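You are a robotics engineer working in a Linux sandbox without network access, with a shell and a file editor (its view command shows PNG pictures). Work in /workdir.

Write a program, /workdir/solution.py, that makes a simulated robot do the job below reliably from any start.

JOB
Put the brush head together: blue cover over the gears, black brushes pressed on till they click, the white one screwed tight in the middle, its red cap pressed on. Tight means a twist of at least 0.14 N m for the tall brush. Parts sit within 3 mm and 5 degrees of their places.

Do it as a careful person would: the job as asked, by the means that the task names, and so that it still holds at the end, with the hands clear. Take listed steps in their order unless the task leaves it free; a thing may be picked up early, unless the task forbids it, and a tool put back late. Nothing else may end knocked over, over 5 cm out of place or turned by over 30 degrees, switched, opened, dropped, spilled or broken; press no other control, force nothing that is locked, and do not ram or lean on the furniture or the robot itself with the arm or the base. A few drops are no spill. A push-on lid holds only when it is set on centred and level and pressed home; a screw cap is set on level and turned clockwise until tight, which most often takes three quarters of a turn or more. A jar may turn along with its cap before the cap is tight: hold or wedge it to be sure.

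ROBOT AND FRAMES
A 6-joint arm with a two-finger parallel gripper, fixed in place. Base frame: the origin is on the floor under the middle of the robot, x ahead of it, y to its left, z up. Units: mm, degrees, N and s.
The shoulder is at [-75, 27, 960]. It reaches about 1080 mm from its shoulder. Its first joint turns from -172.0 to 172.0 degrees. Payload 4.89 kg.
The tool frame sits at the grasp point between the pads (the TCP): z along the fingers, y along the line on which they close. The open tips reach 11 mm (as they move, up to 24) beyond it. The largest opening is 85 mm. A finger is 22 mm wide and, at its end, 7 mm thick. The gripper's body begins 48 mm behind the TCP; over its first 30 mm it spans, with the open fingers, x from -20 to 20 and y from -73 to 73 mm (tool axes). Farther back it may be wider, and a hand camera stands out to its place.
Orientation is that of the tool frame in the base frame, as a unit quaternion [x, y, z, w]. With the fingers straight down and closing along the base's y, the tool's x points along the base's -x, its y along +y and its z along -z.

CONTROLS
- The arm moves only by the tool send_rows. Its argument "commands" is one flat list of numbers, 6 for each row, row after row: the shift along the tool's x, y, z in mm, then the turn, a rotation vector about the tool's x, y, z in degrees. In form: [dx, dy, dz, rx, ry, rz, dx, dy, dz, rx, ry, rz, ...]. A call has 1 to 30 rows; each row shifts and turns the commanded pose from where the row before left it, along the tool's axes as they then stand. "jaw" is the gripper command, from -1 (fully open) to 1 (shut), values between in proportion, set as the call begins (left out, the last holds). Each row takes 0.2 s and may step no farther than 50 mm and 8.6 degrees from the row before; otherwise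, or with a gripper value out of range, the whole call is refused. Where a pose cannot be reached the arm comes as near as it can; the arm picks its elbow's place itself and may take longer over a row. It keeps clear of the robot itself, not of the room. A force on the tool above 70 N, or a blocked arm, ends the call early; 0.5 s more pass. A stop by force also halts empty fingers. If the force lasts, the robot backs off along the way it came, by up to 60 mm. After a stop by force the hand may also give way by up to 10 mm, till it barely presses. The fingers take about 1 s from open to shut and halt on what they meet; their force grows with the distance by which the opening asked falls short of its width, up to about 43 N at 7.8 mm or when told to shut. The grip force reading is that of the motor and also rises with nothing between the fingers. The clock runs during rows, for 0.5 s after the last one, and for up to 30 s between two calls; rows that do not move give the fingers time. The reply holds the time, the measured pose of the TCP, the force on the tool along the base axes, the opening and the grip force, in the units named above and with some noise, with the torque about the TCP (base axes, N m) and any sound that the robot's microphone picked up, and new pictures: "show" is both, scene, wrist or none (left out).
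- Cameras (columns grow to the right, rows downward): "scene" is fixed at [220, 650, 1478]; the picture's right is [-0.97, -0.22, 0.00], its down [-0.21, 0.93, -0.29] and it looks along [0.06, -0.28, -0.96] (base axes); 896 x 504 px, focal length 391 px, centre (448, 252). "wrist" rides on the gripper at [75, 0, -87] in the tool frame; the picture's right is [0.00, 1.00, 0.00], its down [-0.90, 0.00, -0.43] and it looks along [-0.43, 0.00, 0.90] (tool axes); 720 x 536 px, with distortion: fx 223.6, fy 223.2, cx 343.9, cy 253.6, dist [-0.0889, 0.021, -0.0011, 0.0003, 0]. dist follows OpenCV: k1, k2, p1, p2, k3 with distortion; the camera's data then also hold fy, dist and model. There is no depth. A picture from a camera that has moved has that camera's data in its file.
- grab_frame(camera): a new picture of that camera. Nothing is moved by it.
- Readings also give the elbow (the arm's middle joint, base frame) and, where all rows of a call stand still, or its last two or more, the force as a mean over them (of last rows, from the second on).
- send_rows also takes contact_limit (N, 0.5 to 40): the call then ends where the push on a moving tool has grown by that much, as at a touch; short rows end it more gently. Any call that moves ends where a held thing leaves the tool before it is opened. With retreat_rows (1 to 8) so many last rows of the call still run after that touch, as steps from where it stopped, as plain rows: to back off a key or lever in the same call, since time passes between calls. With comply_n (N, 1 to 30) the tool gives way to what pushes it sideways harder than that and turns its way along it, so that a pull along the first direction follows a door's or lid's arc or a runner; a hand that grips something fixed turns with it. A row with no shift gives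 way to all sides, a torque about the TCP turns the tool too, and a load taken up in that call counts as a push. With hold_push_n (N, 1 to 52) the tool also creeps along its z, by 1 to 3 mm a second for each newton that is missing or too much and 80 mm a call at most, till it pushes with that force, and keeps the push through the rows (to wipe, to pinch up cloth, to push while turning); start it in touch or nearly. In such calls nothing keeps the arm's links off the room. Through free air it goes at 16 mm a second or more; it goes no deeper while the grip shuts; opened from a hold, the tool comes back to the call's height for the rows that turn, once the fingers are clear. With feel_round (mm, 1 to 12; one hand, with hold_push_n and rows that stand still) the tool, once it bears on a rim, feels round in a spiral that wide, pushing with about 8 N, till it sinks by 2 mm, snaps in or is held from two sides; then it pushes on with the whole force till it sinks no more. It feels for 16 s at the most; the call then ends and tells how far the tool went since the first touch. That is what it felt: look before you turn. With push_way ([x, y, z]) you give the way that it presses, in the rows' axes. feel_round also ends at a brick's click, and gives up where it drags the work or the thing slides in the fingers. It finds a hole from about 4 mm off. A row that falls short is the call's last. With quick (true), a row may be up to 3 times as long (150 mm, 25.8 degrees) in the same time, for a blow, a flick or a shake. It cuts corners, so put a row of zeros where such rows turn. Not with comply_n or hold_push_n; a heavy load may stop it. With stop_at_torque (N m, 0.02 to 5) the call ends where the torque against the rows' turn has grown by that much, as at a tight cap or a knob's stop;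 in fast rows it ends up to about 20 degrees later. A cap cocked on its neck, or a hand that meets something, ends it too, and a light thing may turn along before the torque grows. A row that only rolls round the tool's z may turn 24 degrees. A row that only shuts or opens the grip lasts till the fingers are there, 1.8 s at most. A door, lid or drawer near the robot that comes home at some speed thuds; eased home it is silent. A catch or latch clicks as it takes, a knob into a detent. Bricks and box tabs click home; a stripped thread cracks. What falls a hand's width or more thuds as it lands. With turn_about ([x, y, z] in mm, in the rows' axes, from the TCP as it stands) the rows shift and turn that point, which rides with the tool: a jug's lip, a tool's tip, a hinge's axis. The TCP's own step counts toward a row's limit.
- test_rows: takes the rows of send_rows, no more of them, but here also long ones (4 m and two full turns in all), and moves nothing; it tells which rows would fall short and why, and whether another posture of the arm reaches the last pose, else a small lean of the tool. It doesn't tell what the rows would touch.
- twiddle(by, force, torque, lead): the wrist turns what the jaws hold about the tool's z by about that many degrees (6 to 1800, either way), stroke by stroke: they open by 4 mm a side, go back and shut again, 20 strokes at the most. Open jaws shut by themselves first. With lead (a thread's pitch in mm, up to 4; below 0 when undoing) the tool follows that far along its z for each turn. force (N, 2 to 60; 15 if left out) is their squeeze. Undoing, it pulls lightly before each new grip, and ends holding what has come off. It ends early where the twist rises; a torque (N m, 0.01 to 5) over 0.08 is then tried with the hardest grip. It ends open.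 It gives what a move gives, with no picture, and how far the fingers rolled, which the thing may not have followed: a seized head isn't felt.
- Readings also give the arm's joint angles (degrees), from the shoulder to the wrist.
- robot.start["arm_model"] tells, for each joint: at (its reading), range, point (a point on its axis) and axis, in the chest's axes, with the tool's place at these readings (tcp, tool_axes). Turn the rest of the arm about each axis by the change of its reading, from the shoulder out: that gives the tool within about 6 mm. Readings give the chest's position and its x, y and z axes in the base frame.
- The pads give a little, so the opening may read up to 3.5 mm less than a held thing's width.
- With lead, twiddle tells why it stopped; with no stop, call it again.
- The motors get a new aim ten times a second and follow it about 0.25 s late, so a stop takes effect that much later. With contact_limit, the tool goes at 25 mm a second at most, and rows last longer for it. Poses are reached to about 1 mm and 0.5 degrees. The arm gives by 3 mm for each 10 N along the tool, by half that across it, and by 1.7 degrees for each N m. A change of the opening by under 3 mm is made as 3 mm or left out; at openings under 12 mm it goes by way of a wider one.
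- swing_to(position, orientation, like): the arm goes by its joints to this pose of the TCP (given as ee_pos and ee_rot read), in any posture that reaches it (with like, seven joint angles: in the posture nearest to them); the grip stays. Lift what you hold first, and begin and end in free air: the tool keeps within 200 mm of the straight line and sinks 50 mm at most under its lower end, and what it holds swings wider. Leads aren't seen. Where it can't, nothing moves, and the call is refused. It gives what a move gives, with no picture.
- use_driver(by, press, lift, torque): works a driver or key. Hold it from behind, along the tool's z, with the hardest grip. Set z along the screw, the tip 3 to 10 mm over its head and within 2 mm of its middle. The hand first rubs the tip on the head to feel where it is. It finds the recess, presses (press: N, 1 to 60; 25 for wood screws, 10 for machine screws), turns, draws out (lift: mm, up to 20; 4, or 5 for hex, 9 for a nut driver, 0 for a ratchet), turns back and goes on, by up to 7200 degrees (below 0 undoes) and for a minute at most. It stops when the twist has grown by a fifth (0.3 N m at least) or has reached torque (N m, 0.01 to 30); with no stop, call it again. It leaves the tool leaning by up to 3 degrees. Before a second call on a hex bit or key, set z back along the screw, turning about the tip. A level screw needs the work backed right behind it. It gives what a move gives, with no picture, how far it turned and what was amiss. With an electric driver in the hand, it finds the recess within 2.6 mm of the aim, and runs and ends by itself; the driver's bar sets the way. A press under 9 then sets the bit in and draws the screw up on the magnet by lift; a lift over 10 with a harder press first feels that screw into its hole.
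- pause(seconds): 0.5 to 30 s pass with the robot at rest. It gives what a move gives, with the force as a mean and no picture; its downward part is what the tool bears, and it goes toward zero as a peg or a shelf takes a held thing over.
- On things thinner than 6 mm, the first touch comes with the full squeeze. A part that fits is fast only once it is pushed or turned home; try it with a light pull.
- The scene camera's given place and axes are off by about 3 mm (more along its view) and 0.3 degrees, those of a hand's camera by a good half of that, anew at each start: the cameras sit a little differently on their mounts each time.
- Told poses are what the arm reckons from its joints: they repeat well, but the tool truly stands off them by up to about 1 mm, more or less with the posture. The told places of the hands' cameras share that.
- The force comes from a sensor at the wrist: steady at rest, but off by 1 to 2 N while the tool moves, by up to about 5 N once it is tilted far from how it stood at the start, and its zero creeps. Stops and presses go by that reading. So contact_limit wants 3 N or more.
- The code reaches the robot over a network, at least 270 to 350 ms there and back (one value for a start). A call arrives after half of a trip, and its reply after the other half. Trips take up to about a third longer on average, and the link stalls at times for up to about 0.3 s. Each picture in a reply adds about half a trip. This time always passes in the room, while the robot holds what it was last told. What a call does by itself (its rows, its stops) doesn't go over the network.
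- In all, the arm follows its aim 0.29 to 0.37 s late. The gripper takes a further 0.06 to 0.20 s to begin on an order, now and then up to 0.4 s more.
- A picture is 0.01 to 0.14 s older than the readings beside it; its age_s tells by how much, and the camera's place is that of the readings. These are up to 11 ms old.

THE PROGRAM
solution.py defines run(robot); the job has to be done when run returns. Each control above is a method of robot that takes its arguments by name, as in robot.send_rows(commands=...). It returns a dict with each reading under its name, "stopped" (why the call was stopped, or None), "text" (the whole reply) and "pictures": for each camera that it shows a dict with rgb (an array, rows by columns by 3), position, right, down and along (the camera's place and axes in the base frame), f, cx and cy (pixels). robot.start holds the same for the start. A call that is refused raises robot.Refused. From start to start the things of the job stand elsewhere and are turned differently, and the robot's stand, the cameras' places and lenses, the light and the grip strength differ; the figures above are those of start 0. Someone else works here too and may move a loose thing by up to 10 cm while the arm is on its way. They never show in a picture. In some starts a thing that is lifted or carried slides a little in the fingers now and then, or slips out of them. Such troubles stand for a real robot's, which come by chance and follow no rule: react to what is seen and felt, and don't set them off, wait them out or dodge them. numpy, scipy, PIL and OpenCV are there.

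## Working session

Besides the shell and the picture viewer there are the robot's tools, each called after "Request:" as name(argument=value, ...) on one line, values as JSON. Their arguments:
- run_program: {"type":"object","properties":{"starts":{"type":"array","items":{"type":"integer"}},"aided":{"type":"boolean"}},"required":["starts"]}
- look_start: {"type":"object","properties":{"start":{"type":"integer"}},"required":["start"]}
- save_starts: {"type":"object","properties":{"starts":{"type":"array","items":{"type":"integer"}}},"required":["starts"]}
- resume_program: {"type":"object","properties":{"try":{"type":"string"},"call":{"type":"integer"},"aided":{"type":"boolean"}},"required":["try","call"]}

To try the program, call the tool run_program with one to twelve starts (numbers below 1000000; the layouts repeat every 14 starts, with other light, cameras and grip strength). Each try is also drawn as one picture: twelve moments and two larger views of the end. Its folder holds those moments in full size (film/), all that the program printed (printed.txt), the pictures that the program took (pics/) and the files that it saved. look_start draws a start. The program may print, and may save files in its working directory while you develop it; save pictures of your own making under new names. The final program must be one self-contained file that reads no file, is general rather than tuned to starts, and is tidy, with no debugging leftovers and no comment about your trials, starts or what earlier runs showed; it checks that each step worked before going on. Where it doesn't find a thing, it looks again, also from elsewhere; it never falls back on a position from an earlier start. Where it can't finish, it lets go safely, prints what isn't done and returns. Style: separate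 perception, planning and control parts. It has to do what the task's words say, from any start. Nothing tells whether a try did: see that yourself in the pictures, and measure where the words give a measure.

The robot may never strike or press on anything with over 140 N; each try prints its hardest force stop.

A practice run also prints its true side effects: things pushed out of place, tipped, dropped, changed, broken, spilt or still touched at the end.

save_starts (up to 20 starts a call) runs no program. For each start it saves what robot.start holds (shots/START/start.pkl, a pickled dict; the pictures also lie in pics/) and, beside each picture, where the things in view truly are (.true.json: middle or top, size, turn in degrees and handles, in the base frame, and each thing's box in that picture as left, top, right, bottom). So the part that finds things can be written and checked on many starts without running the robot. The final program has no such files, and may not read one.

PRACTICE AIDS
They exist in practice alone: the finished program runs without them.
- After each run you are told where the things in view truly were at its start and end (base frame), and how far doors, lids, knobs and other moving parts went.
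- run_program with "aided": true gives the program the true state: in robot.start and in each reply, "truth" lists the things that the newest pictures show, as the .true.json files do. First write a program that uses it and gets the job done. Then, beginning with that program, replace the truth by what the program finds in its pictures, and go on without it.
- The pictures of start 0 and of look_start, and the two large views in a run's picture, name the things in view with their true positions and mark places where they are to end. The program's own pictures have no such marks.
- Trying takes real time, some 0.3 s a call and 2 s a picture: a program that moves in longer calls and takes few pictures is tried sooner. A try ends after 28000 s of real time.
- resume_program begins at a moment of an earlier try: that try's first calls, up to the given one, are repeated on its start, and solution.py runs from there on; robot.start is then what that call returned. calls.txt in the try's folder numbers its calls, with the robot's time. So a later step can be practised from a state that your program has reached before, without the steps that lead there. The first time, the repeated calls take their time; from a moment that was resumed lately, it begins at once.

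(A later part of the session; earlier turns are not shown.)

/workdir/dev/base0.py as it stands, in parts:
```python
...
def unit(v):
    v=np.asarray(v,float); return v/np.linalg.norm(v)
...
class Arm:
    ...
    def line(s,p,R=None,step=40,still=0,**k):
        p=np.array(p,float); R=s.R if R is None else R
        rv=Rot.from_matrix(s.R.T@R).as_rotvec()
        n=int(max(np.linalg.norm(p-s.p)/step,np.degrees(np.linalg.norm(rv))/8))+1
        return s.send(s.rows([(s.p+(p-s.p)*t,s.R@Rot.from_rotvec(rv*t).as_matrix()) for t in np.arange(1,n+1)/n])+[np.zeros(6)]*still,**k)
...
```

```bash
cd /workdir; ls -R runs/004_start1 | head -80; head -c 5000 runs/004_start1/printed.txt; cat runs/004_start1/calls.txt | cut -c1-200 | head -20
```

```text
runs/004_start1:
calls.txt
cap.pkl
cap_s.pkl
cover.pkl
cover2.pkl
cover2_s.pkl
cover_s.pkl
film
film.png
low.pkl
low_s.pkl
obl.pkl
obl_s.pkl
pics
printed.txt
solution.py
tall.pkl
tall_s.pkl
tallend.pkl
tallend_s.pkl
top.pkl
top_s.pkl

runs/004_start1/film:
00_0s.png
01_9s.png
02_14s.png
03_21s.png
04_22s.png
05_30s.png
06_35s.png
07_42s.png
08_45s.png
09_54s.png
10_59s.png
11_65s.png

runs/004_start1/pics:
000_scene.json
000_scene.png
000_wrist.json
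000_wrist.png
004_wrist.json
004_wrist.png
005_scene.json
005_scene.png
010_wrist.json
010_wrist.png
011_scene.json
011_scene.png
016_wrist.json
016_wrist.png
017_scene.json
017_scene.png
022_wrist.json
022_wrist.png
023_scene.json
023_scene.png
028_wrist.json
028_wrist.png
029_scene.json
029_scene.png
034_wrist.json
034_wrist.png
035_scene.json
035_scene.png
040_wrist.json
040_wrist.png
041_scene.json
041_scene.png
046_wrist.json
046_wrist.png
047_scene.json
047_scene.png
dict_keys(['stopped', 'text', 'clock', 'ee_pos', 'ee_rot', 'force', 'wrist_torque', 'opening', 'grip_force', 'joint angles', 'elbow', 'chest position', 'chest axes', 'truth', 'pictures', 'arm_model'])
[{'name': 'brush drive', 'centre': [553.0, 632.0, 786.0], 'size': [164.0, 164.0, 72.0], 'yaw': -90.0, 'tilt': 0, 'foot_top_z': [750.0, 822.0]}, {'name': 'gear cover', 'centre': [525.0, 917.0, 778.0], 'size': [156.0, 156.0, 24.0], 'yaw': 96.0, 'tilt': 9, 'foot_top_z': [750.0, 807.0]}, {'name': 'short brush', 'centre': [634.0, 520.0, 777.0], 'size': [54.0, 54.0, 148.0], 'yaw': 111.0, 'tilt': 90, 'foot_top_z': [744.0, 810.0]}, {'name': 'short brush', 'centre': [517.0, 307.0, 786.0], 'size': [54.0, 54.0, 148.0], 'yaw': -66.0, 'tilt': 91, 'foot_top_z': [758.0, 813.0]}, {'name': 'short brush', 'centre': [678.0, 391.0, 780.0], 'size': [54.0, 54.0, 148.0], 'yaw': 65.0, 'tilt': 85, 'foot_top_z': [736.0, 824.0]}, {'name': 'short brush', 'centre': [610.0, 216.0, 784.0], 'size': [54.0, 54.0, 148.0], 'yaw': -155.0, 'tilt': 99, 'foot_top_z': [744.0, 825.0]}, {'name': 'tall brush', 'centre': [394.0, 448.0, 778.0], 'size': [56.0, 56.0, 196.0], 'yaw': -90.0, 'tilt': 90, 'foot_top_z': [750.0, 806.0]}, {'name': 'bumper cap', 'centre': [609.0, 303.0, 770.0], 'size': [30.0, 30.0, 24.0], 'yaw': -76.0, 'tilt': 0, 'foot_top_z':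 [758.0, 782.0]}, {'name': 'cutlery burnisher power switch', 'centre': [880.0, 9.0, 935.0], 'handles': [[880.0, 0.0, 935.0]], 'moves': 'turns', 'axis': [0.0, 1.0, 0.0], 'pivot': [880.0, 20.0, 935.0], 'now': 90.0, 'shut_open': [0.0, 90.0]}, {'name': 'brush head brush board', 'centre': [544.0, 346.0, 762.0], 'size': [250.0, 170.0, 24.0], 'yaw': -91.0, 'tilt': 0, 'foot_top_z': [750.0, 774.0]}]
top [628. 632. 863.] [ 38.97967059  57.05527176  45.62194435 102.6772161   90.
  38.97967059] [38.97967059 54.75683693 35.2643989  90.02123582 90.         38.97967059]
[-0.3 -0.2  0.5] clock: 7.5
ee_pos: [627.7, 631.8, 863.5]
ee_rot: [0.0, 1.0, 0.0, 0.0]
force: [-0.6, -0.2, 1.0]
mean force: [-0.28, -0.22, 0.57]
wrist_torque: [0.03, -0.1, 0.0]
opening: 85.2
grip_force: 0.1
joint angles: [39.0, 57.0, 0.0, 45.6, 102.7, 90.0, 39.0]
elbow: [332.9, 229.9, 1190.9]
joints allow a turn about the tool's z of: [130.0, -210.0]
chest position: [-0.1, 0.1, 960.2]
chest axes: [[1.0, 0.0, 0.0], [0.0, 1.0, 0.0], [0.0, 0.0, 1.0]]
obl [589. 645. 883.] [ 44.93601435  45.32828472  77.43017982 150.39183543 102.16941043
  21.93254825] [ 44.93601435  38.95832729  72.56211379 139.15381197 102.16941043
  21.93254825]
[ 0.37  0.15 -0.2 ] clock: 14.4
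ee_pos: [589.5, 645.3, 883.2]
ee_rot: [-0.169, 0.951, 0.044, 0.256]
force: [-0.6, -0.3, 0.9]
mean force: [-0.5, -0.33, 0.65]
wrist_torque: [0.01, -0.04, -0.01]
opening: 85.2
grip_force: 0.2
joint angles: [45.0, 45.4, 0.0, 77.4, 150.5, 102.3, 21.8]
elbow: [268.9, 219.2, 1259.0]
joints allow a turn about the tool's z of: [150.0, -190.0]
chest position: [-0.1, 0.1, 960.2]
chest axes: [[1.0, 0.0, 0.0], [0.0, 1.0, 0.0], [0.0, 0.0, 1.0]]
low [561. 633. 896.] [ 51.48670542  48.26880146  87.52252381 182.72382911 122.86382288
  26.89505088] [ 51.48670542  39.48834686  85.73417381 172.15502452 122.86382288
  26.89505088]
[-0.28  0.35 -0.5 ] clock: 21.1
ee_pos: [560.4, 633.7, 895.6]
ee_rot: [-0.079, 0.883, 0.04, 0.461]
force: [-1.3, -1.5, 0.7]
mean force: [-1.18, -1.11, 0.55]
wrist_torque: [0.1, -0.07, 0.08]
opening: 85.2
grip_force: 0.1
joint angles: [51.5, 48.3, 0.0, 87.5, 182.9, 122.9, 26.7]
elbow: [251.9, 253.0, 1241.9]
joints allow a turn about the tool's z of: [140.0, -200.0]
chest position: [-0.1, 0.1, 960.2]
chest axes: [[1.0, 0.0, 0.0], [0.0, 1.0, 0.0], [0.0, 0.0, 1.0]]
cover [512. 894. 958.] [ 54.77615245  63.90093819  33.05891605 131.8478907   87.00651186
  -4.28302609] [ 54.77615245  64.17692598  17.85486674 116.91982919  87.00651186
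  -4.28302609]
[-0.14  0.59 -0.05] clock: 28.9
ee_pos: [511.7, 894.8, 958.3]
ee_rot: [-0.478, 0.824, 0.153, 0.262]
force: [-0.7, -0.2, 0.7]
mean force: [-0.65, 0.04, 0.33]
wrist_torque: [0.0, -0.06, -0.11]
opening: 85.2
grip_force: 0.0
joint angles: [54.7, 63.9, 0.0, 33.3, 132.3, 86.7, -4.5]
elbow: [275.0, 316.1, 1147.0]
joints allow a turn about the tool's z of: [180.0, -170.0]
chest position: [-0.1, 0.1, 960.2]
chest axes: [[1.0, 0.0, 0.0], [0.0, 1.0, 0.0], [0.0, 0.0, 1.0]]
cover2 [511. 880. 899.] [5.50963589e+01 6.38340921e+01 5.53962408e+01 1.74230295e+02
 9.00789326e+01 5.52692273e-02] [5.50963589e+01 5.68820533e+01 5.34514766e+01 1.65333492e+02
 9.00789326e+01 5.52692273e-02]
[ 0.02 -0.14 -0.14] clock: 35.5
ee_pos: [510.7, 879.4, 898.9]
ee_rot: [-0.41, 0.787, 0.214, 0.408]
force: [-1.5, -0.2, 0.7]
mean force: [-1.19, -0.1, 0.46]
wrist_torque: [-0.03, -0.1, -0.24]
opening: 85.2
grip_force: 0.0
joint angles: [55.1, 63.8, 0.0, 55.4, 174.2, 90.0, 0.1]
elbow: [273.0, 316.9, 1147.9]
joints allow a turn about the tool's z of: [170.0, -170.0]
chest position: [-0.1, 0.1, 960.2]
chest axes: [[1.0, 0.0, 0.0], [0.0, 1.0, 0.0], [0.0, 0.0, 1.0]]
tall [469. 448. 871.] [ 34.84387359  21 4.6 s send_rows
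2 7.5 s send_rows
3 7.9 s grab_frame
4 8.6 s grab_frame
5 10.3 s send_rows
6 12.4 s send_rows
7 14.4 s send_rows
8 14.8 s grab_frame
9 15.3 s grab_frame
10 17.2 s send_rows
11 19.1 s send_rows
12 21.1 s send_rows
13 21.7 s grab_frame
14 22.3 s grab_frame
15 24.1 s send_rows
16 26.8 s send_rows
17 28.9 s send_rows
18 29.3 s grab_frame
19 29.9 s grab_frame
20 31.8 s send_rows
```

View /workdir/runs/004_start1/film.png

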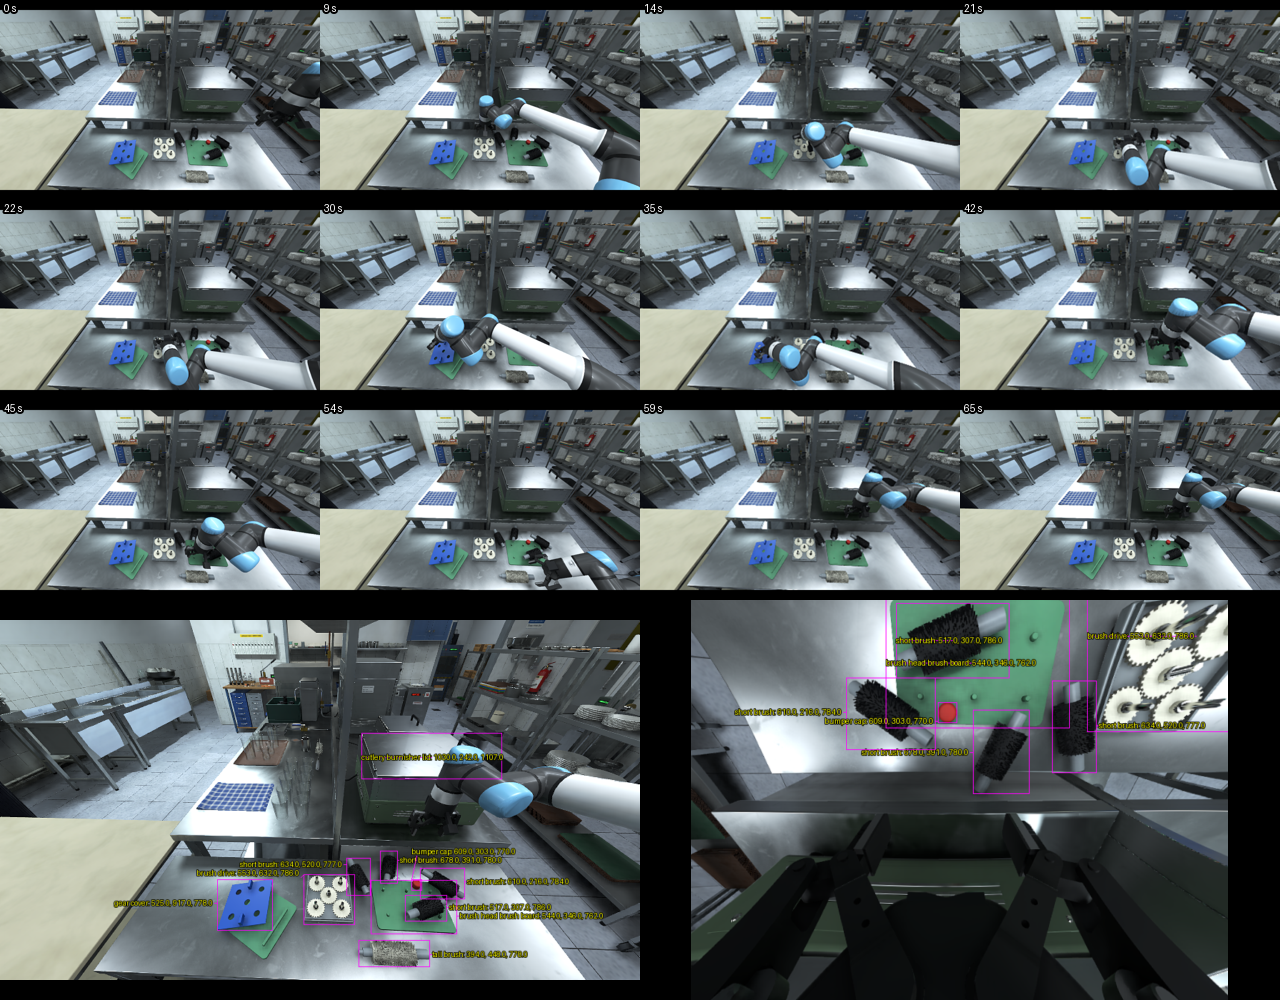

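```bash
cd /workdir; cat > dev/mont.py <<'E'
import cv2,sys,numpy as np
# usage: mont.py out x0,y0,x1,y1 scale cols files...
out=sys.argv[1]; x0,y0,x1,y1=map(int,sys.argv[2].split(',')); sc=float(sys.argv[3]); cols=int(sys.argv[4])
ims=[]
for f in sys.argv[5:]:
    i=cv2.resize(cv2.imread(f)[y0:y1,x0:x1],None,fx=sc,fy=sc,interpolation=cv2.INTER_CUBIC)
    cv2.putText(i,f.split('/')[-1][:24],(4,16),0,0.55,(0,255,255),2); ims.append(i)
h=max(i.shape[0] for i in ims); w=max(i.shape[1] for i in ims)
ims=[cv2.copyMakeBorder(i,0,h-i.shape[0],0,w-i.shape[1],0) for i in ims]
while len(ims)%cols: ims.append(np.zeros_like(ims[0]))
cv2.imwrite(out,np.vstack([np.hstack(ims[i:i+cols]) for i in range(0,len(ims),cols)]))
E
P=runs/004_start1/pics; python3 dev/mont.py pics/a.png 160,0,540,300 2.4 2 $P/004_wrist.png $P/010_wrist.png $P/016_wrist.png $P/022_wrist.png;  python3 dev/mont.py pics/b.png 160,0,540,300 2.4 2 $P/028_wrist.png $P/034_wrist.png $P/040_wrist.png $P/046_wrist.png
```

```text
(no output)
```

View /workdir/pics/a.png

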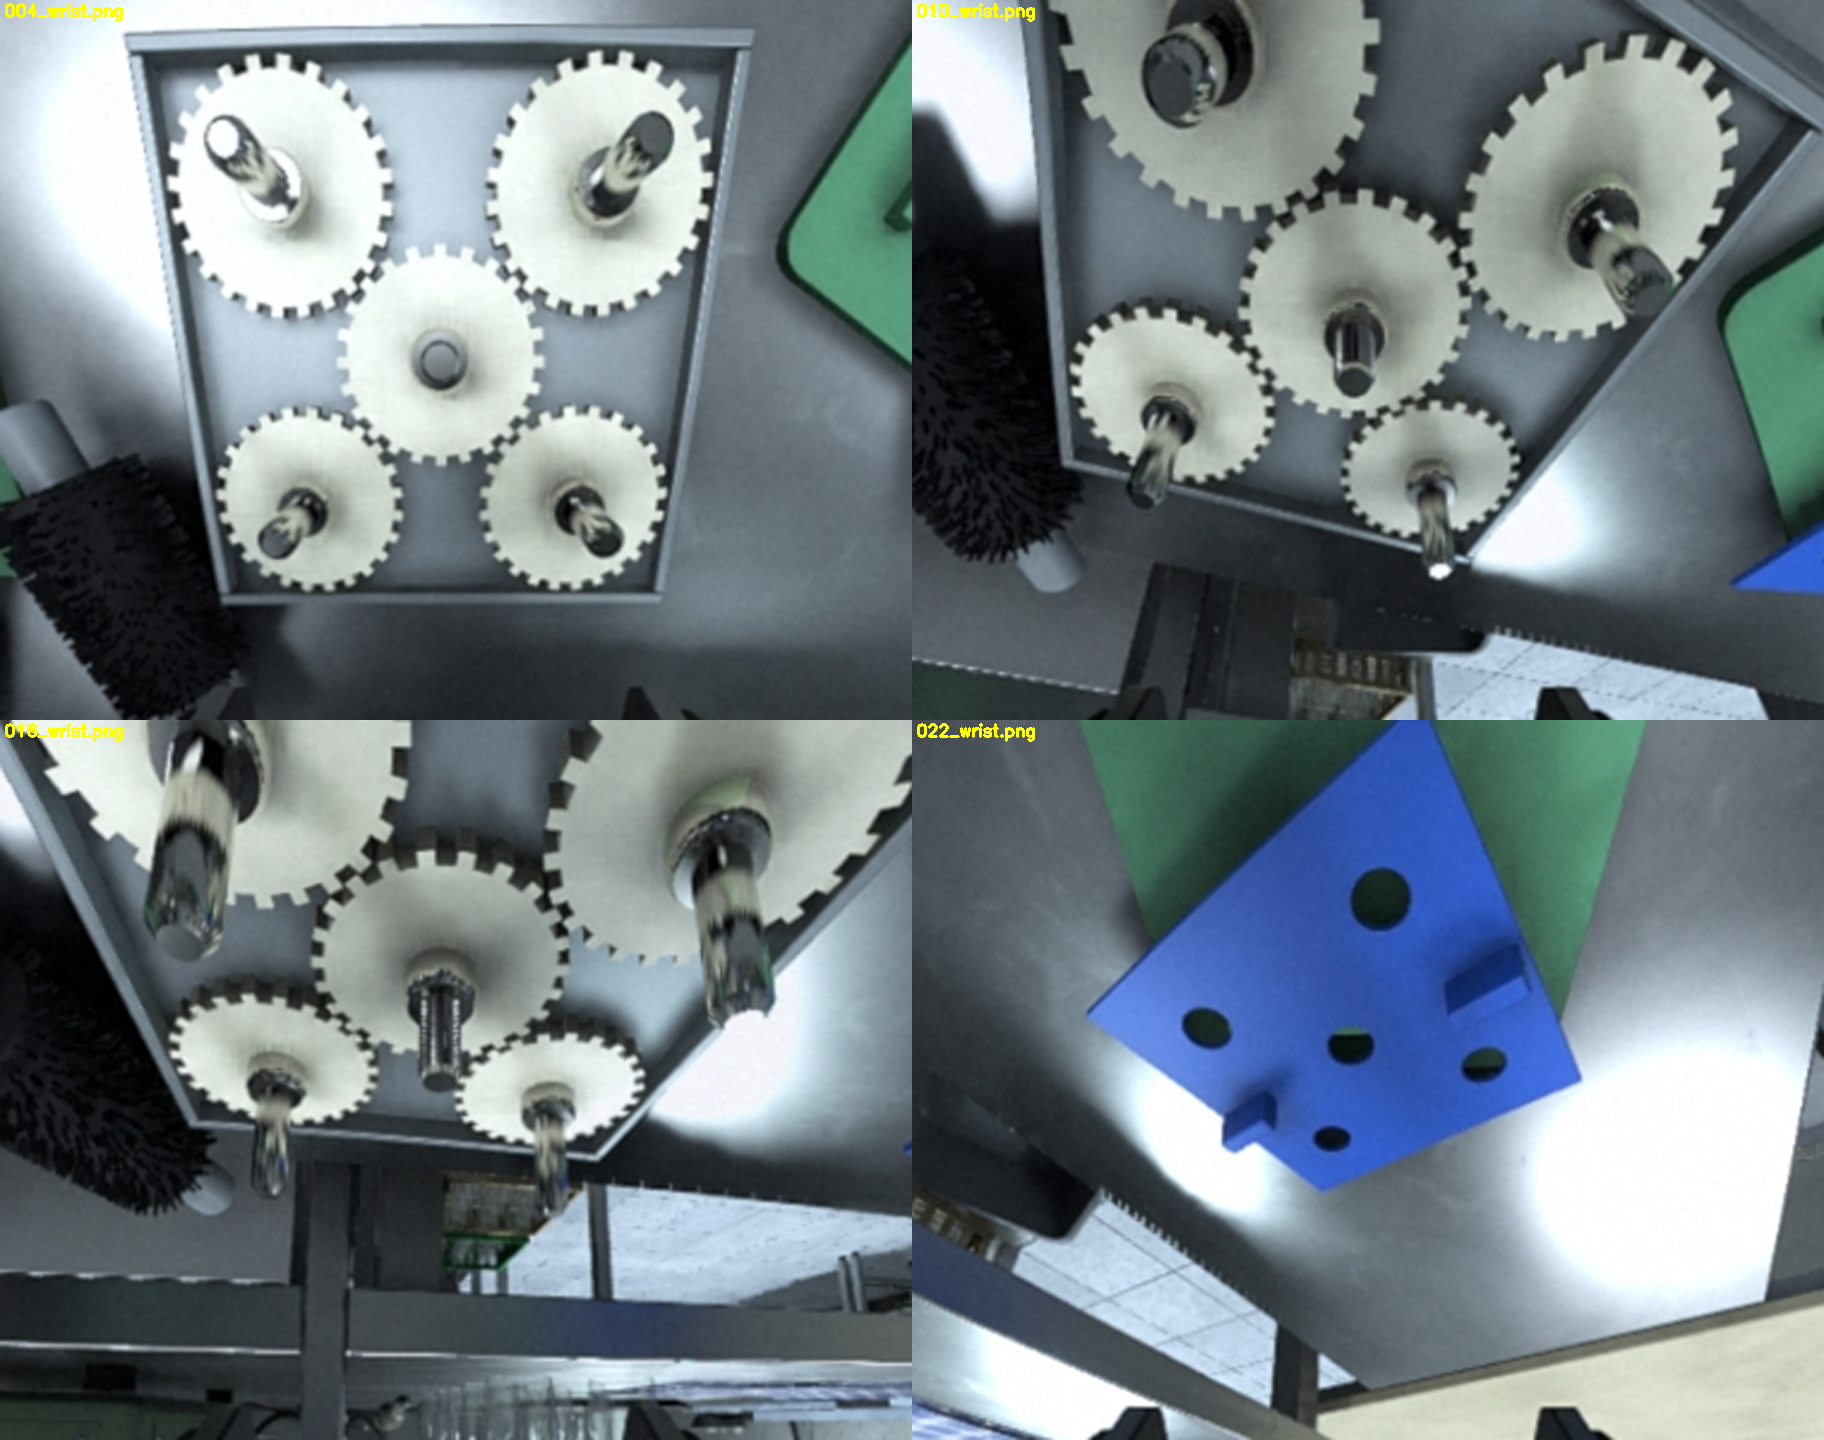

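View /workdir/pics/b.png

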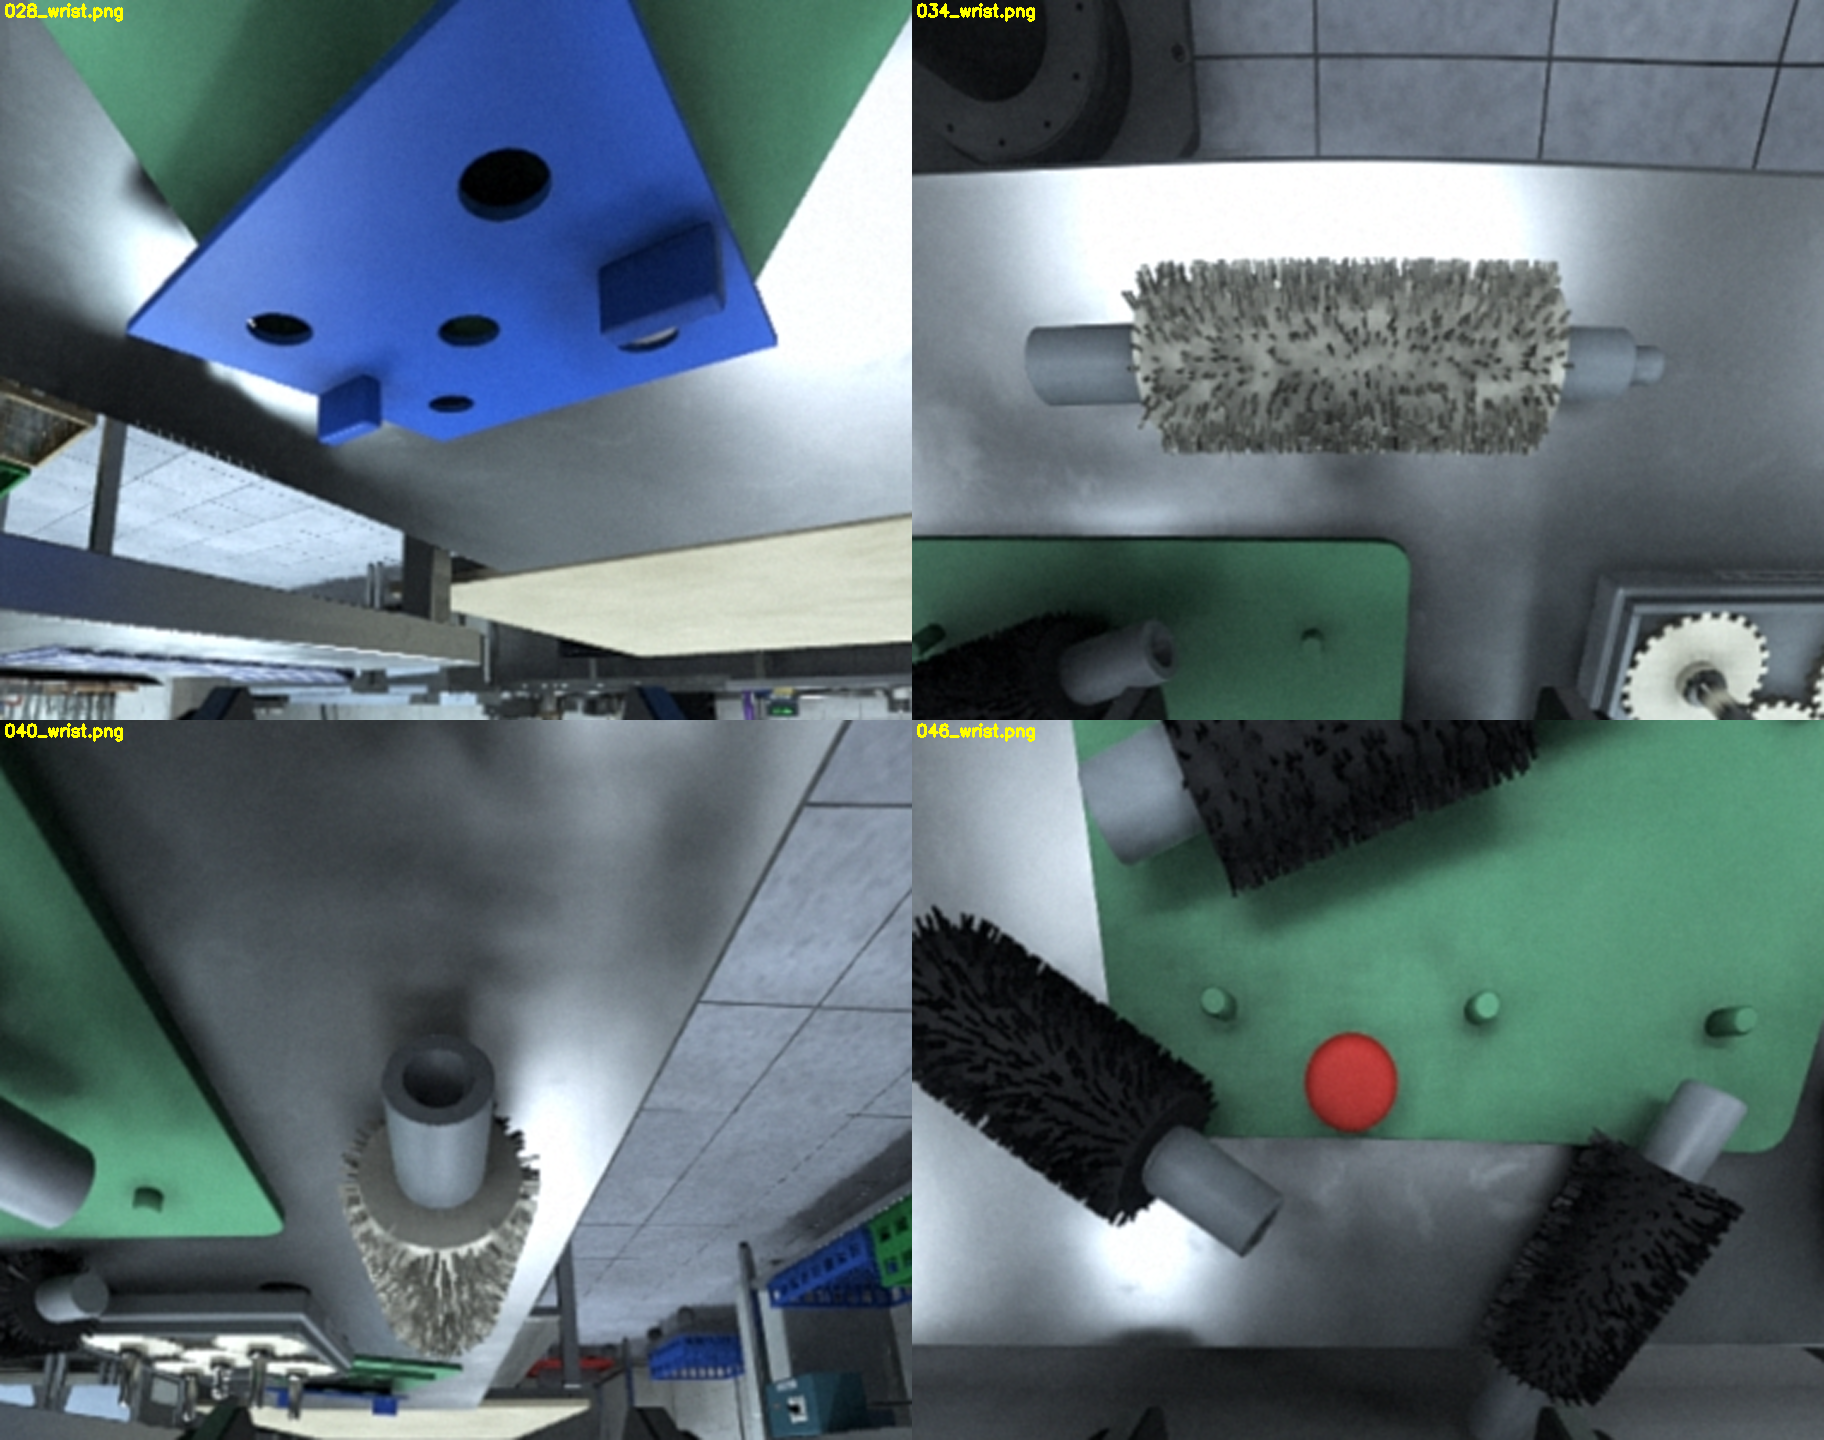

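```bash
cd /workdir; cat > dev/cam0.py <<'E'
import numpy as np, cv2, json, pickle
class Cam:
    def __init__(s,pic):
        s.rgb=pic['rgb']; s.C=np.array(pic['position'],float)
        M=np.array([pic['right'],pic['down'],pic['along']],float); u,_,v=np.linalg.svd(M); s.M=u@v
        s.fx=pic['f']; s.fy=pic.get('fy',s.fx); s.cx=pic['cx']; s.cy=pic['cy']; s.d=np.array(pic.get('dist',[0]*5),float)
    def project(s,P):
        c=(np.asarray(P,float)-s.C)@s.M.T; z=np.maximum(c[...,2],1e-3); x=c[...,0]/z; y=c[...,1]/z
        k1,k2,p1,p2,k3=s.d; r=x*x+y*y; g=1+r*(k1+r*(k2+r*k3))
        return np.stack([s.cx+s.fx*(x*g+2*p1*x*y+p2*(r+2*x*x)),s.cy+s.fy*(y*g+p1*(r+2*y*y)+2*p2*x*y)],-1)
    def ray(s,uv):
        K=np.array([[s.fx,0,s.cx],[0,s.fy,s.cy],[0,0,1]])
        n=cv2.undistortPointsIter(np.array(uv,float).reshape(-1,1,2),K,s.d,None,None,(3,40,1e-9)).reshape(-1,2)
        d=np.c_[n,np.ones(len(n))]@s.M; return d/np.linalg.norm(d,axis=1)[:,None]
    def at_z(s,uv,z):
        d=s.ray(uv); return s.C+d*((z-s.C[2])/d[:,2])[:,None]
    def ortho(s,o,ex,ey,w,h,res):
        a,b=np.meshgrid(np.arange(-w,w+1e-6,res),np.arange(-h,h+1e-6,res))
        uv=s.project(np.array(o)+a[...,None]*np.array(ex)+b[...,None]*np.array(ey)).astype(np.float32)
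        return cv2.remap(s.rgb,uv[...,0],uv[...,1],cv2.INTER_CUBIC)
def load(f):
    p=json.load(open(f[:-4]+'.json')); p['rgb']=cv2.imread(f)[...,::-1].copy(); return Cam(p)
def tri(obs):
    A=np.zeros((3,3)); b=np.zeros(3)
    for c,uv in obs:
        d=c.ray(uv)[0]; N=np.eye(3)-np.outer(d,d); A+=N; b+=N@c.C
    P=np.linalg.solve(A,b); return P,[np.round(c.project(P)-uv,1) for c,uv in obs]
def grid(im,w,h,res,step=10):
    im=np.ascontiguousarray(im[...,::-1])
    for a in np.arange(-(w//step)*step,w+1,step):
        x=int(round((a+w)/res)); cv2.line(im,(x,0),(x,8),(0,0,255)); cv2.putText(im,str(int(a)),(x-10,20),0,0.35,(0,0,255))
        for b in np.arange(-(h//step)*step,h+1,step): cv2.circle(im,(x,int(round((b+h)/res))),1,(0,0,255),-1)
    for b in np.arange(-(h//step)*step,h+1,step): cv2.putText(im,str(int(b)),(2,int((b+h)/res)+4),0,0.35,(0,0,255))
    return im
E
python3 - <<'E'
import sys; sys.path.insert(0,'dev')
from cam0 import *
P='runs/004_start1/pics/%03d_wrist.png'
c4,c10,c16,c22,c28,c34,c40,c46=[load(P%i) for i in (4,10,16,22,28,34,40,46)]
def m(x,y): return np.array([160+((x%912)+.5)/2.4-.5,((y%720)+.5)/2.4-.5])
for n,o in dict(
 tip_fl=[(c4,m(275,543)),(c10,m(1146,495)),(c16,m(268,1188))],
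 tip_fr=[(c4,m(606,543)),(c10,m(1438,570))],
 tip_nl=[(c4,m(225,135)),(c10,m(1174,88)),(c16,m(182,942))],
 tip_nr=[(c4,m(653,132)),(c10,m(1650,297)),(c16,m(745,1024))],
 tip_c=[(c4,m(438,358)),(c10,m(1353,380)),(c16,m(439,1080))],
 rim_fl=[(c4,m(221,604)),(c10,m(1062,468)),(c16,m(188,1126))],
 rim_fr=[(c4,m(662,601)),(c10,m(1473,566)),(c16,m(600,1163))],
 gear_fl=[(c4,m(310,500)),(c10,m(1172,392)),(c16,m(274,1058))],
 h0=[(c22,m(1351,1045)),(c28,m(469,329))],h1=[(c22,m(1381,899)),(c28,m(505,184))],h2=[(c22,m(1207,1028)),(c28,m(279,328))],h3=[(c22,m(1332,1139)),(c28,m(451,403))],
 k1=[(c22,m(1088,1015)),(c28,m(130,334))],k2=[(c22,m(1323,1191)),(c28,m(443,440))],k3=[(c22,m(1582,1080)),(c28,m(777,344))],
 f1=[(c22,m(1451,1013)),(c28,m(603,339))],f2=[(c22,m(1530,978)),(c28,m(724,303))],f3=[(c22,m(1519,942)),(c28,m(712,224))],f4=[(c22,m(1444,989)),(c28,m(600,268))],
 ).items():
    p,r=tri(o); print(n,np.round(p,1),r)
a=grid(c4.ortho([553,632,780],[0,1,0],[1,0,0],90,90,0.2),90,90,0.2)
b=grid(c34.ortho([394,448,778],[0,1,0],[1,0,0],110,45,0.2),110,45,0.2)
cv2.imwrite('pics/a.png',a); cv2.imwrite('pics/b.png',b)
E
```

```text
tip_fl [595.4 589.6 819.7] [array([ 0.4, -0.1]), array([-0.8, -0.2]), array([0.4, 0.1])]
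tip_fr [594.6 673.3 822.2] [array([ 0.1, -0. ]), array([-0.1, -0. ])]
tip_nl [510.5 589.5 821.8] [array([-0.4,  0.1]), array([-0.4, -0.6]), array([1. , 0.2])]
tip_nr [510.  673.3 822. ] [array([ 0.5, -0.3]), array([0.2, 0.1]), array([-0.9, -0.3])]
tip_c [552.2 631.2 810. ] [array([0.2, 0.1]), array([-0.1, -0.4]), array([0. , 0.3])]
rim_fl [629.8 555.2 783.5] [array([-0.1,  0.3]), array([-0.7, -1. ]), array([0.9, 0.5])]
rim_fr [627.1 708.2 785.6] [array([ 1.3, -0.3]), array([-1.2, -0.4]), array([0.1, 0.2])]
gear_fl [594.5 588.3 777.5] [array([-0.8, -0.3]), array([0.4, 1.1]), array([ 0.3, -0.7])]
h0 [524.6 915.8 769.3] [array([-0., -0.]), array([0.1, 0. ])]
h1 [486.4 869.5 779. ] [array([-0., -0.]), array([ 0., -0.])]
h2 [571.5 877.5 771.6] [array([-0.2, -0.1]), array([0.2, 0. ])]
h3 [563.2 962.5 760. ] [array([-0., -0.]), array([0., 0.])]
k1 [606.1 846.7 775.9] [array([0.2, 0.1]), array([-0.3, -0.1])]
k2 [592.  998.1 754.1] [array([-0.2, -0. ]), array([0.2, 0. ])]
k3 [440.1 984.6 766.1] [array([-0.2,  0. ]), array([ 0.2, -0. ])]
f1 [478.8 906.8 797.7] [array([-0.5,  0.1]), array([ 0.6, -0.1])]
f2 [450.7 907.4 799.1] [array([-0.3,  0.1]), array([ 0.5, -0.1])]
f3 [450.4 904.6 779.4] [array([-0.5,  0.1]), array([ 0.8, -0.2])]
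f4 [480.1 911.8 771.6] [array([ 0.3, -0. ]), array([-0.5,  0.1])]
```

View /workdir/pics/a.png

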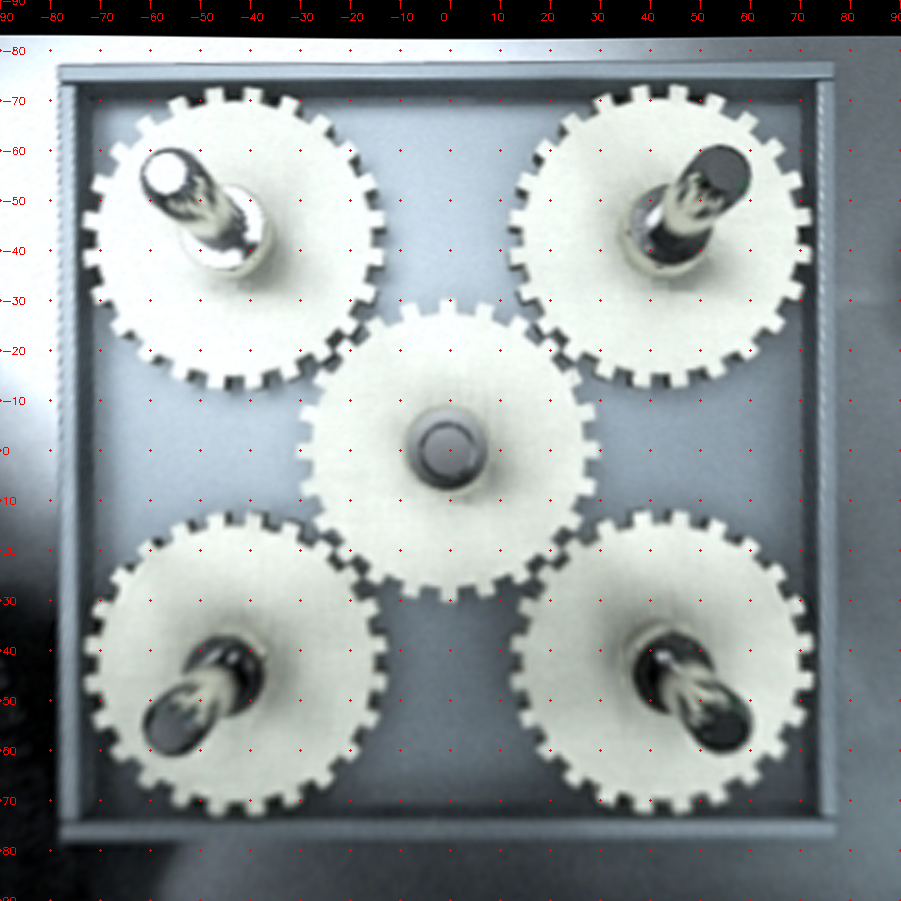

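View /workdir/pics/b.png

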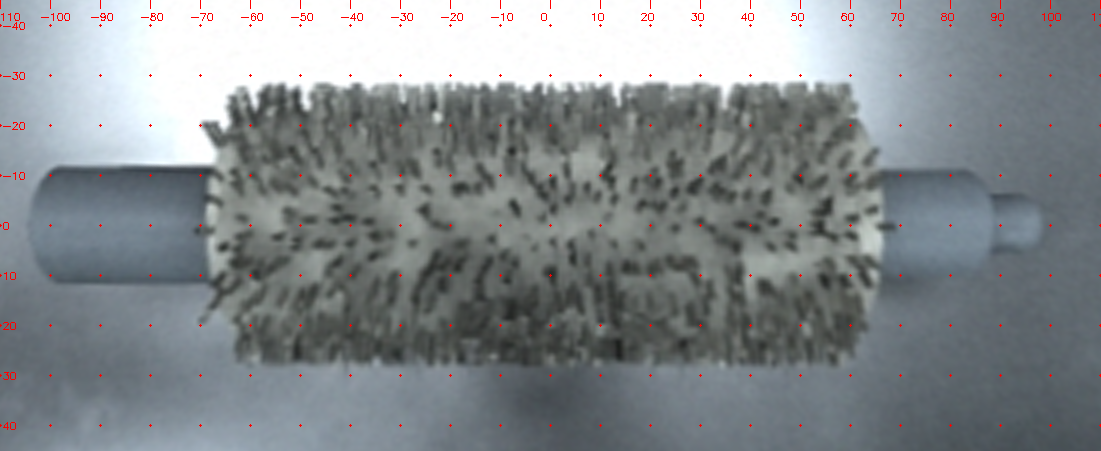

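```bash
cd /workdir; python3 - <<'E'
import sys; sys.path.insert(0,'dev')
from cam0 import *
from base0 import *
P='runs/004_start1/pics/%03d_wrist.png'
c4,c10,c16,c22,c28,c34,c40,c46=[load(P%i) for i in (4,10,16,22,28,34,40,46)]
h0,h1,h2,h3=np.array([[524.6,915.8,769.3],[486.4,869.5,779],[571.5,877.5,771.6],[563.2,962.5,760]])
ex=unit(h2-h1); ey=unit(h3-h2); n=unit(np.cross(ex,ey)); print(ex,ey,n)
a=grid(c22.ortho(h0,ex,-ey,90,90,0.25),90,90,0.25)
b=grid(c22.ortho(h0+20*n,ex,-ey,90,90,0.25),90,90,0.25)
c=grid(c28.ortho(h0,ex,-ey,90,90,0.25),90,90,0.25)
d=grid(c28.ortho(h0+20*n,ex,-ey,90,90,0.25),90,90,0.25)
cv2.imwrite('pics/a.png',np.vstack([np.hstack([a,b]),np.hstack([c,d])]))
s=load('shots/1/pics/000_scene.png')
def g(im,o,w,h,res):
    im=np.ascontiguousarray(im[...,::-1])
    for a in range(-w,w+1,100):
        for b in range(-h,h+1,100):
            cv2.circle(im,(int((a+w)/res),int((b+h)/res)),2,(0,0,255),-1)
        cv2.putText(im,str(o[1]-a),(int((a+w)/res),12),0,0.4,(0,255,255))
    for b in range(-h,h+1,100): cv2.putText(im,str(o[0]-b),(0,int((b+h)/res)),0,0.4,(0,255,255))
    return im
o=[600,600,750]
cv2.imwrite('pics/b.png',g(s.ortho(o,[0,-1,0],[-1,0,0],900,400,1.25),o,900,400,1.25))
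E
```

```text
[ 0.99190011  0.0932456  -0.08625218] [-0.0963006   0.98621096 -0.13458879] [0.07251538 0.14180936 0.98723433]
```

View /workdir/pics/a.png

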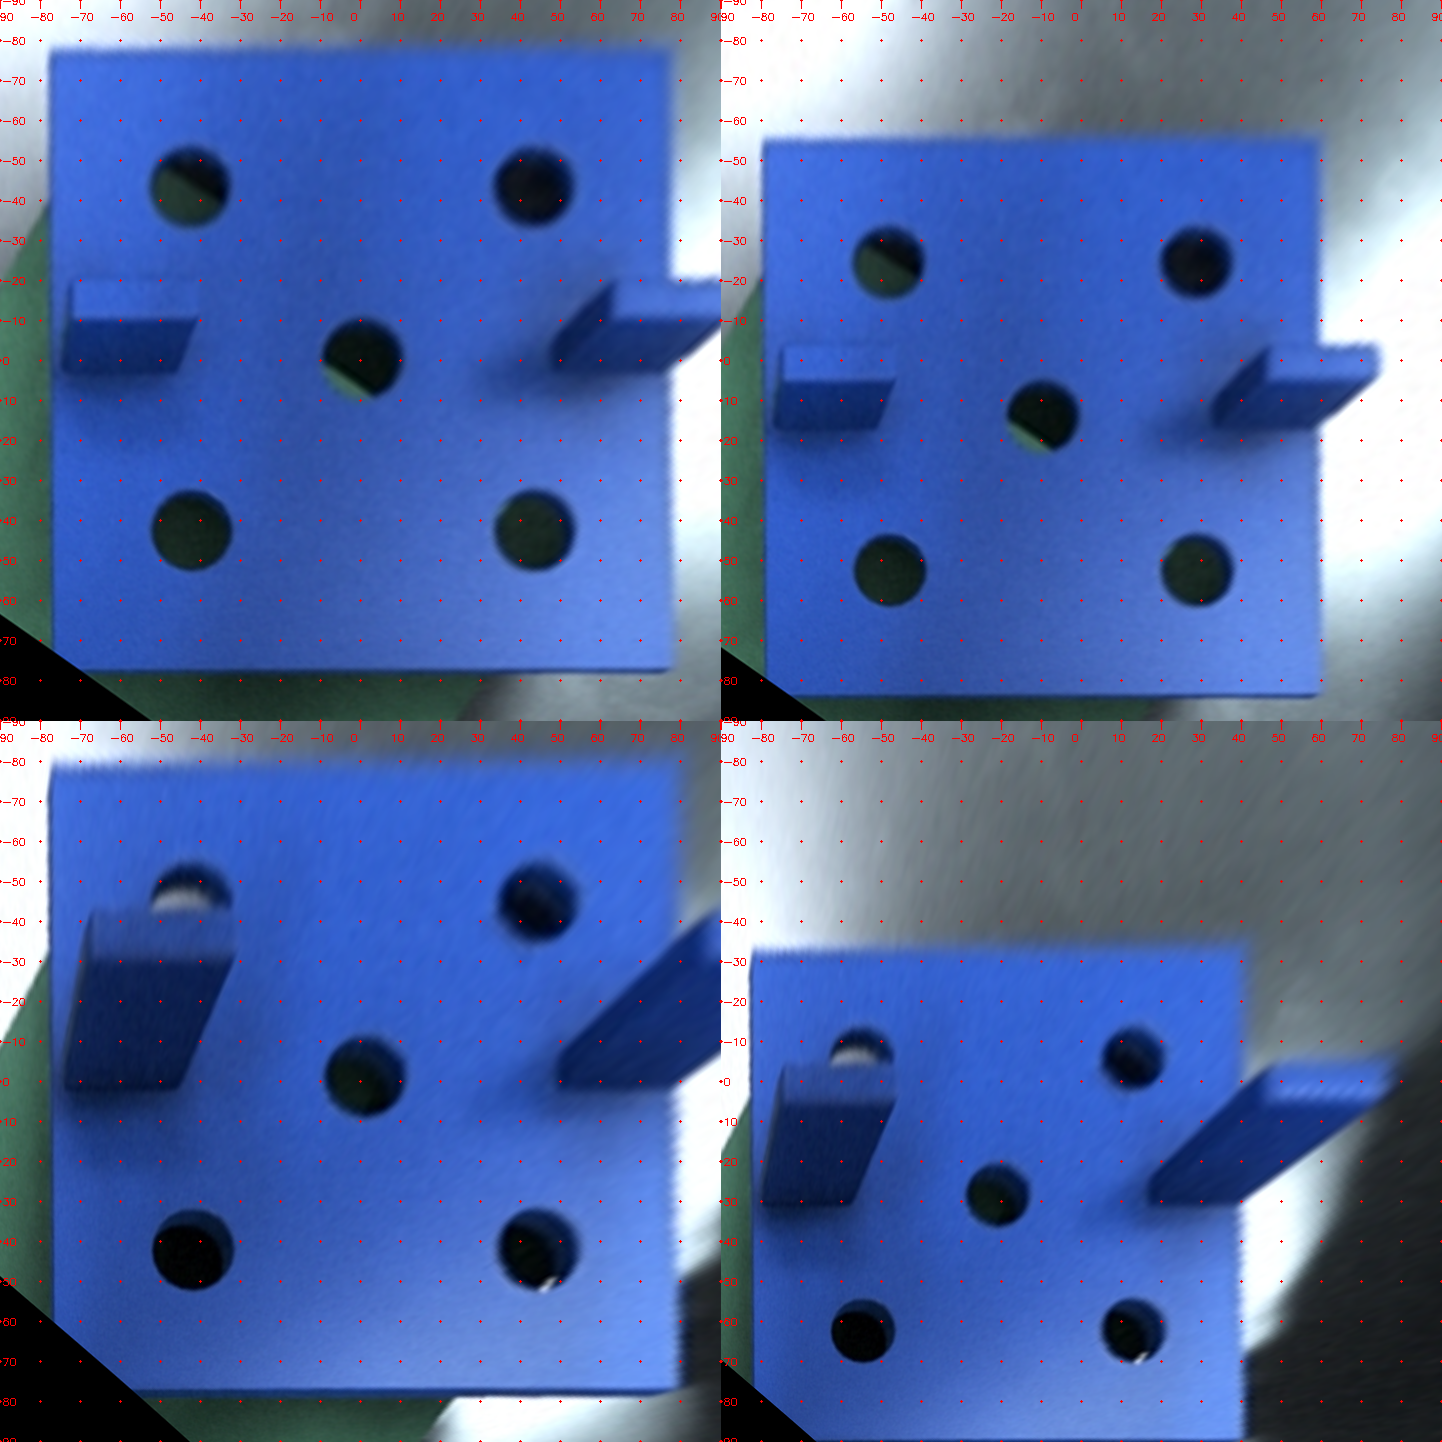

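View /workdir/pics/b.png

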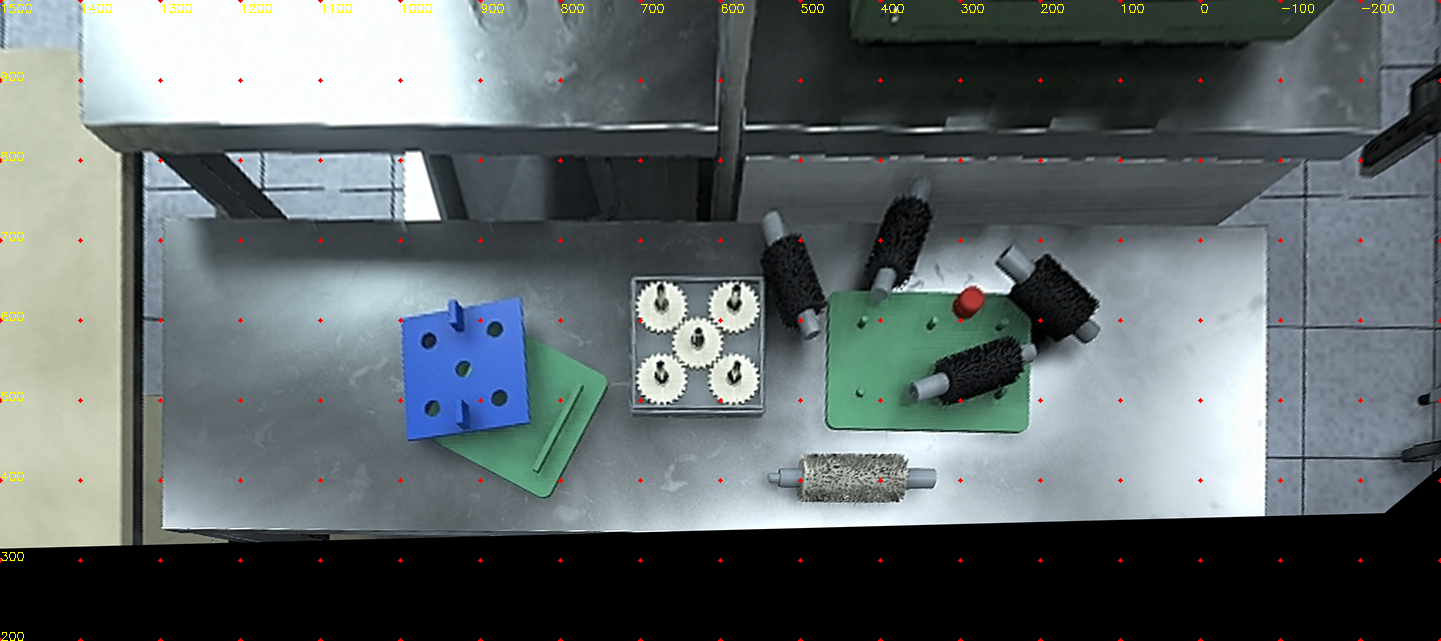

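```bash
cd /workdir; python3 - <<'E'
import sys; sys.path.insert(0,'dev')
from cam0 import *
from base0 import *
P='runs/004_start1/pics/%03d_wrist.png'
c4,c10,c16,c22,c28,c34,c40,c46=[load(P%i) for i in (4,10,16,22,28,34,40,46)]
s=load('shots/1/pics/000_scene.png'); w=load('shots/1/pics/000_wrist.png')
u=unit([0.44,-0.9,0]); v=np.cross(u,Z)
ims=[grid(c.ortho([517,307,786],u,v,100,45,0.25),100,45,0.25) for c in (s,w,c46,c34)]
u=unit([np.cos(np.radians(-128)),np.sin(np.radians(-128)),0]); v=np.cross(u,Z)
ims+=[grid(c.ortho([610,216,784],u,v,100,45,0.25),100,45,0.25) for c in (w,c46)]
cv2.imwrite('pics/a.png',np.vstack([np.hstack(ims[i:i+2]) for i in (0,2,4)]))
E
```

```text
(no output)
```

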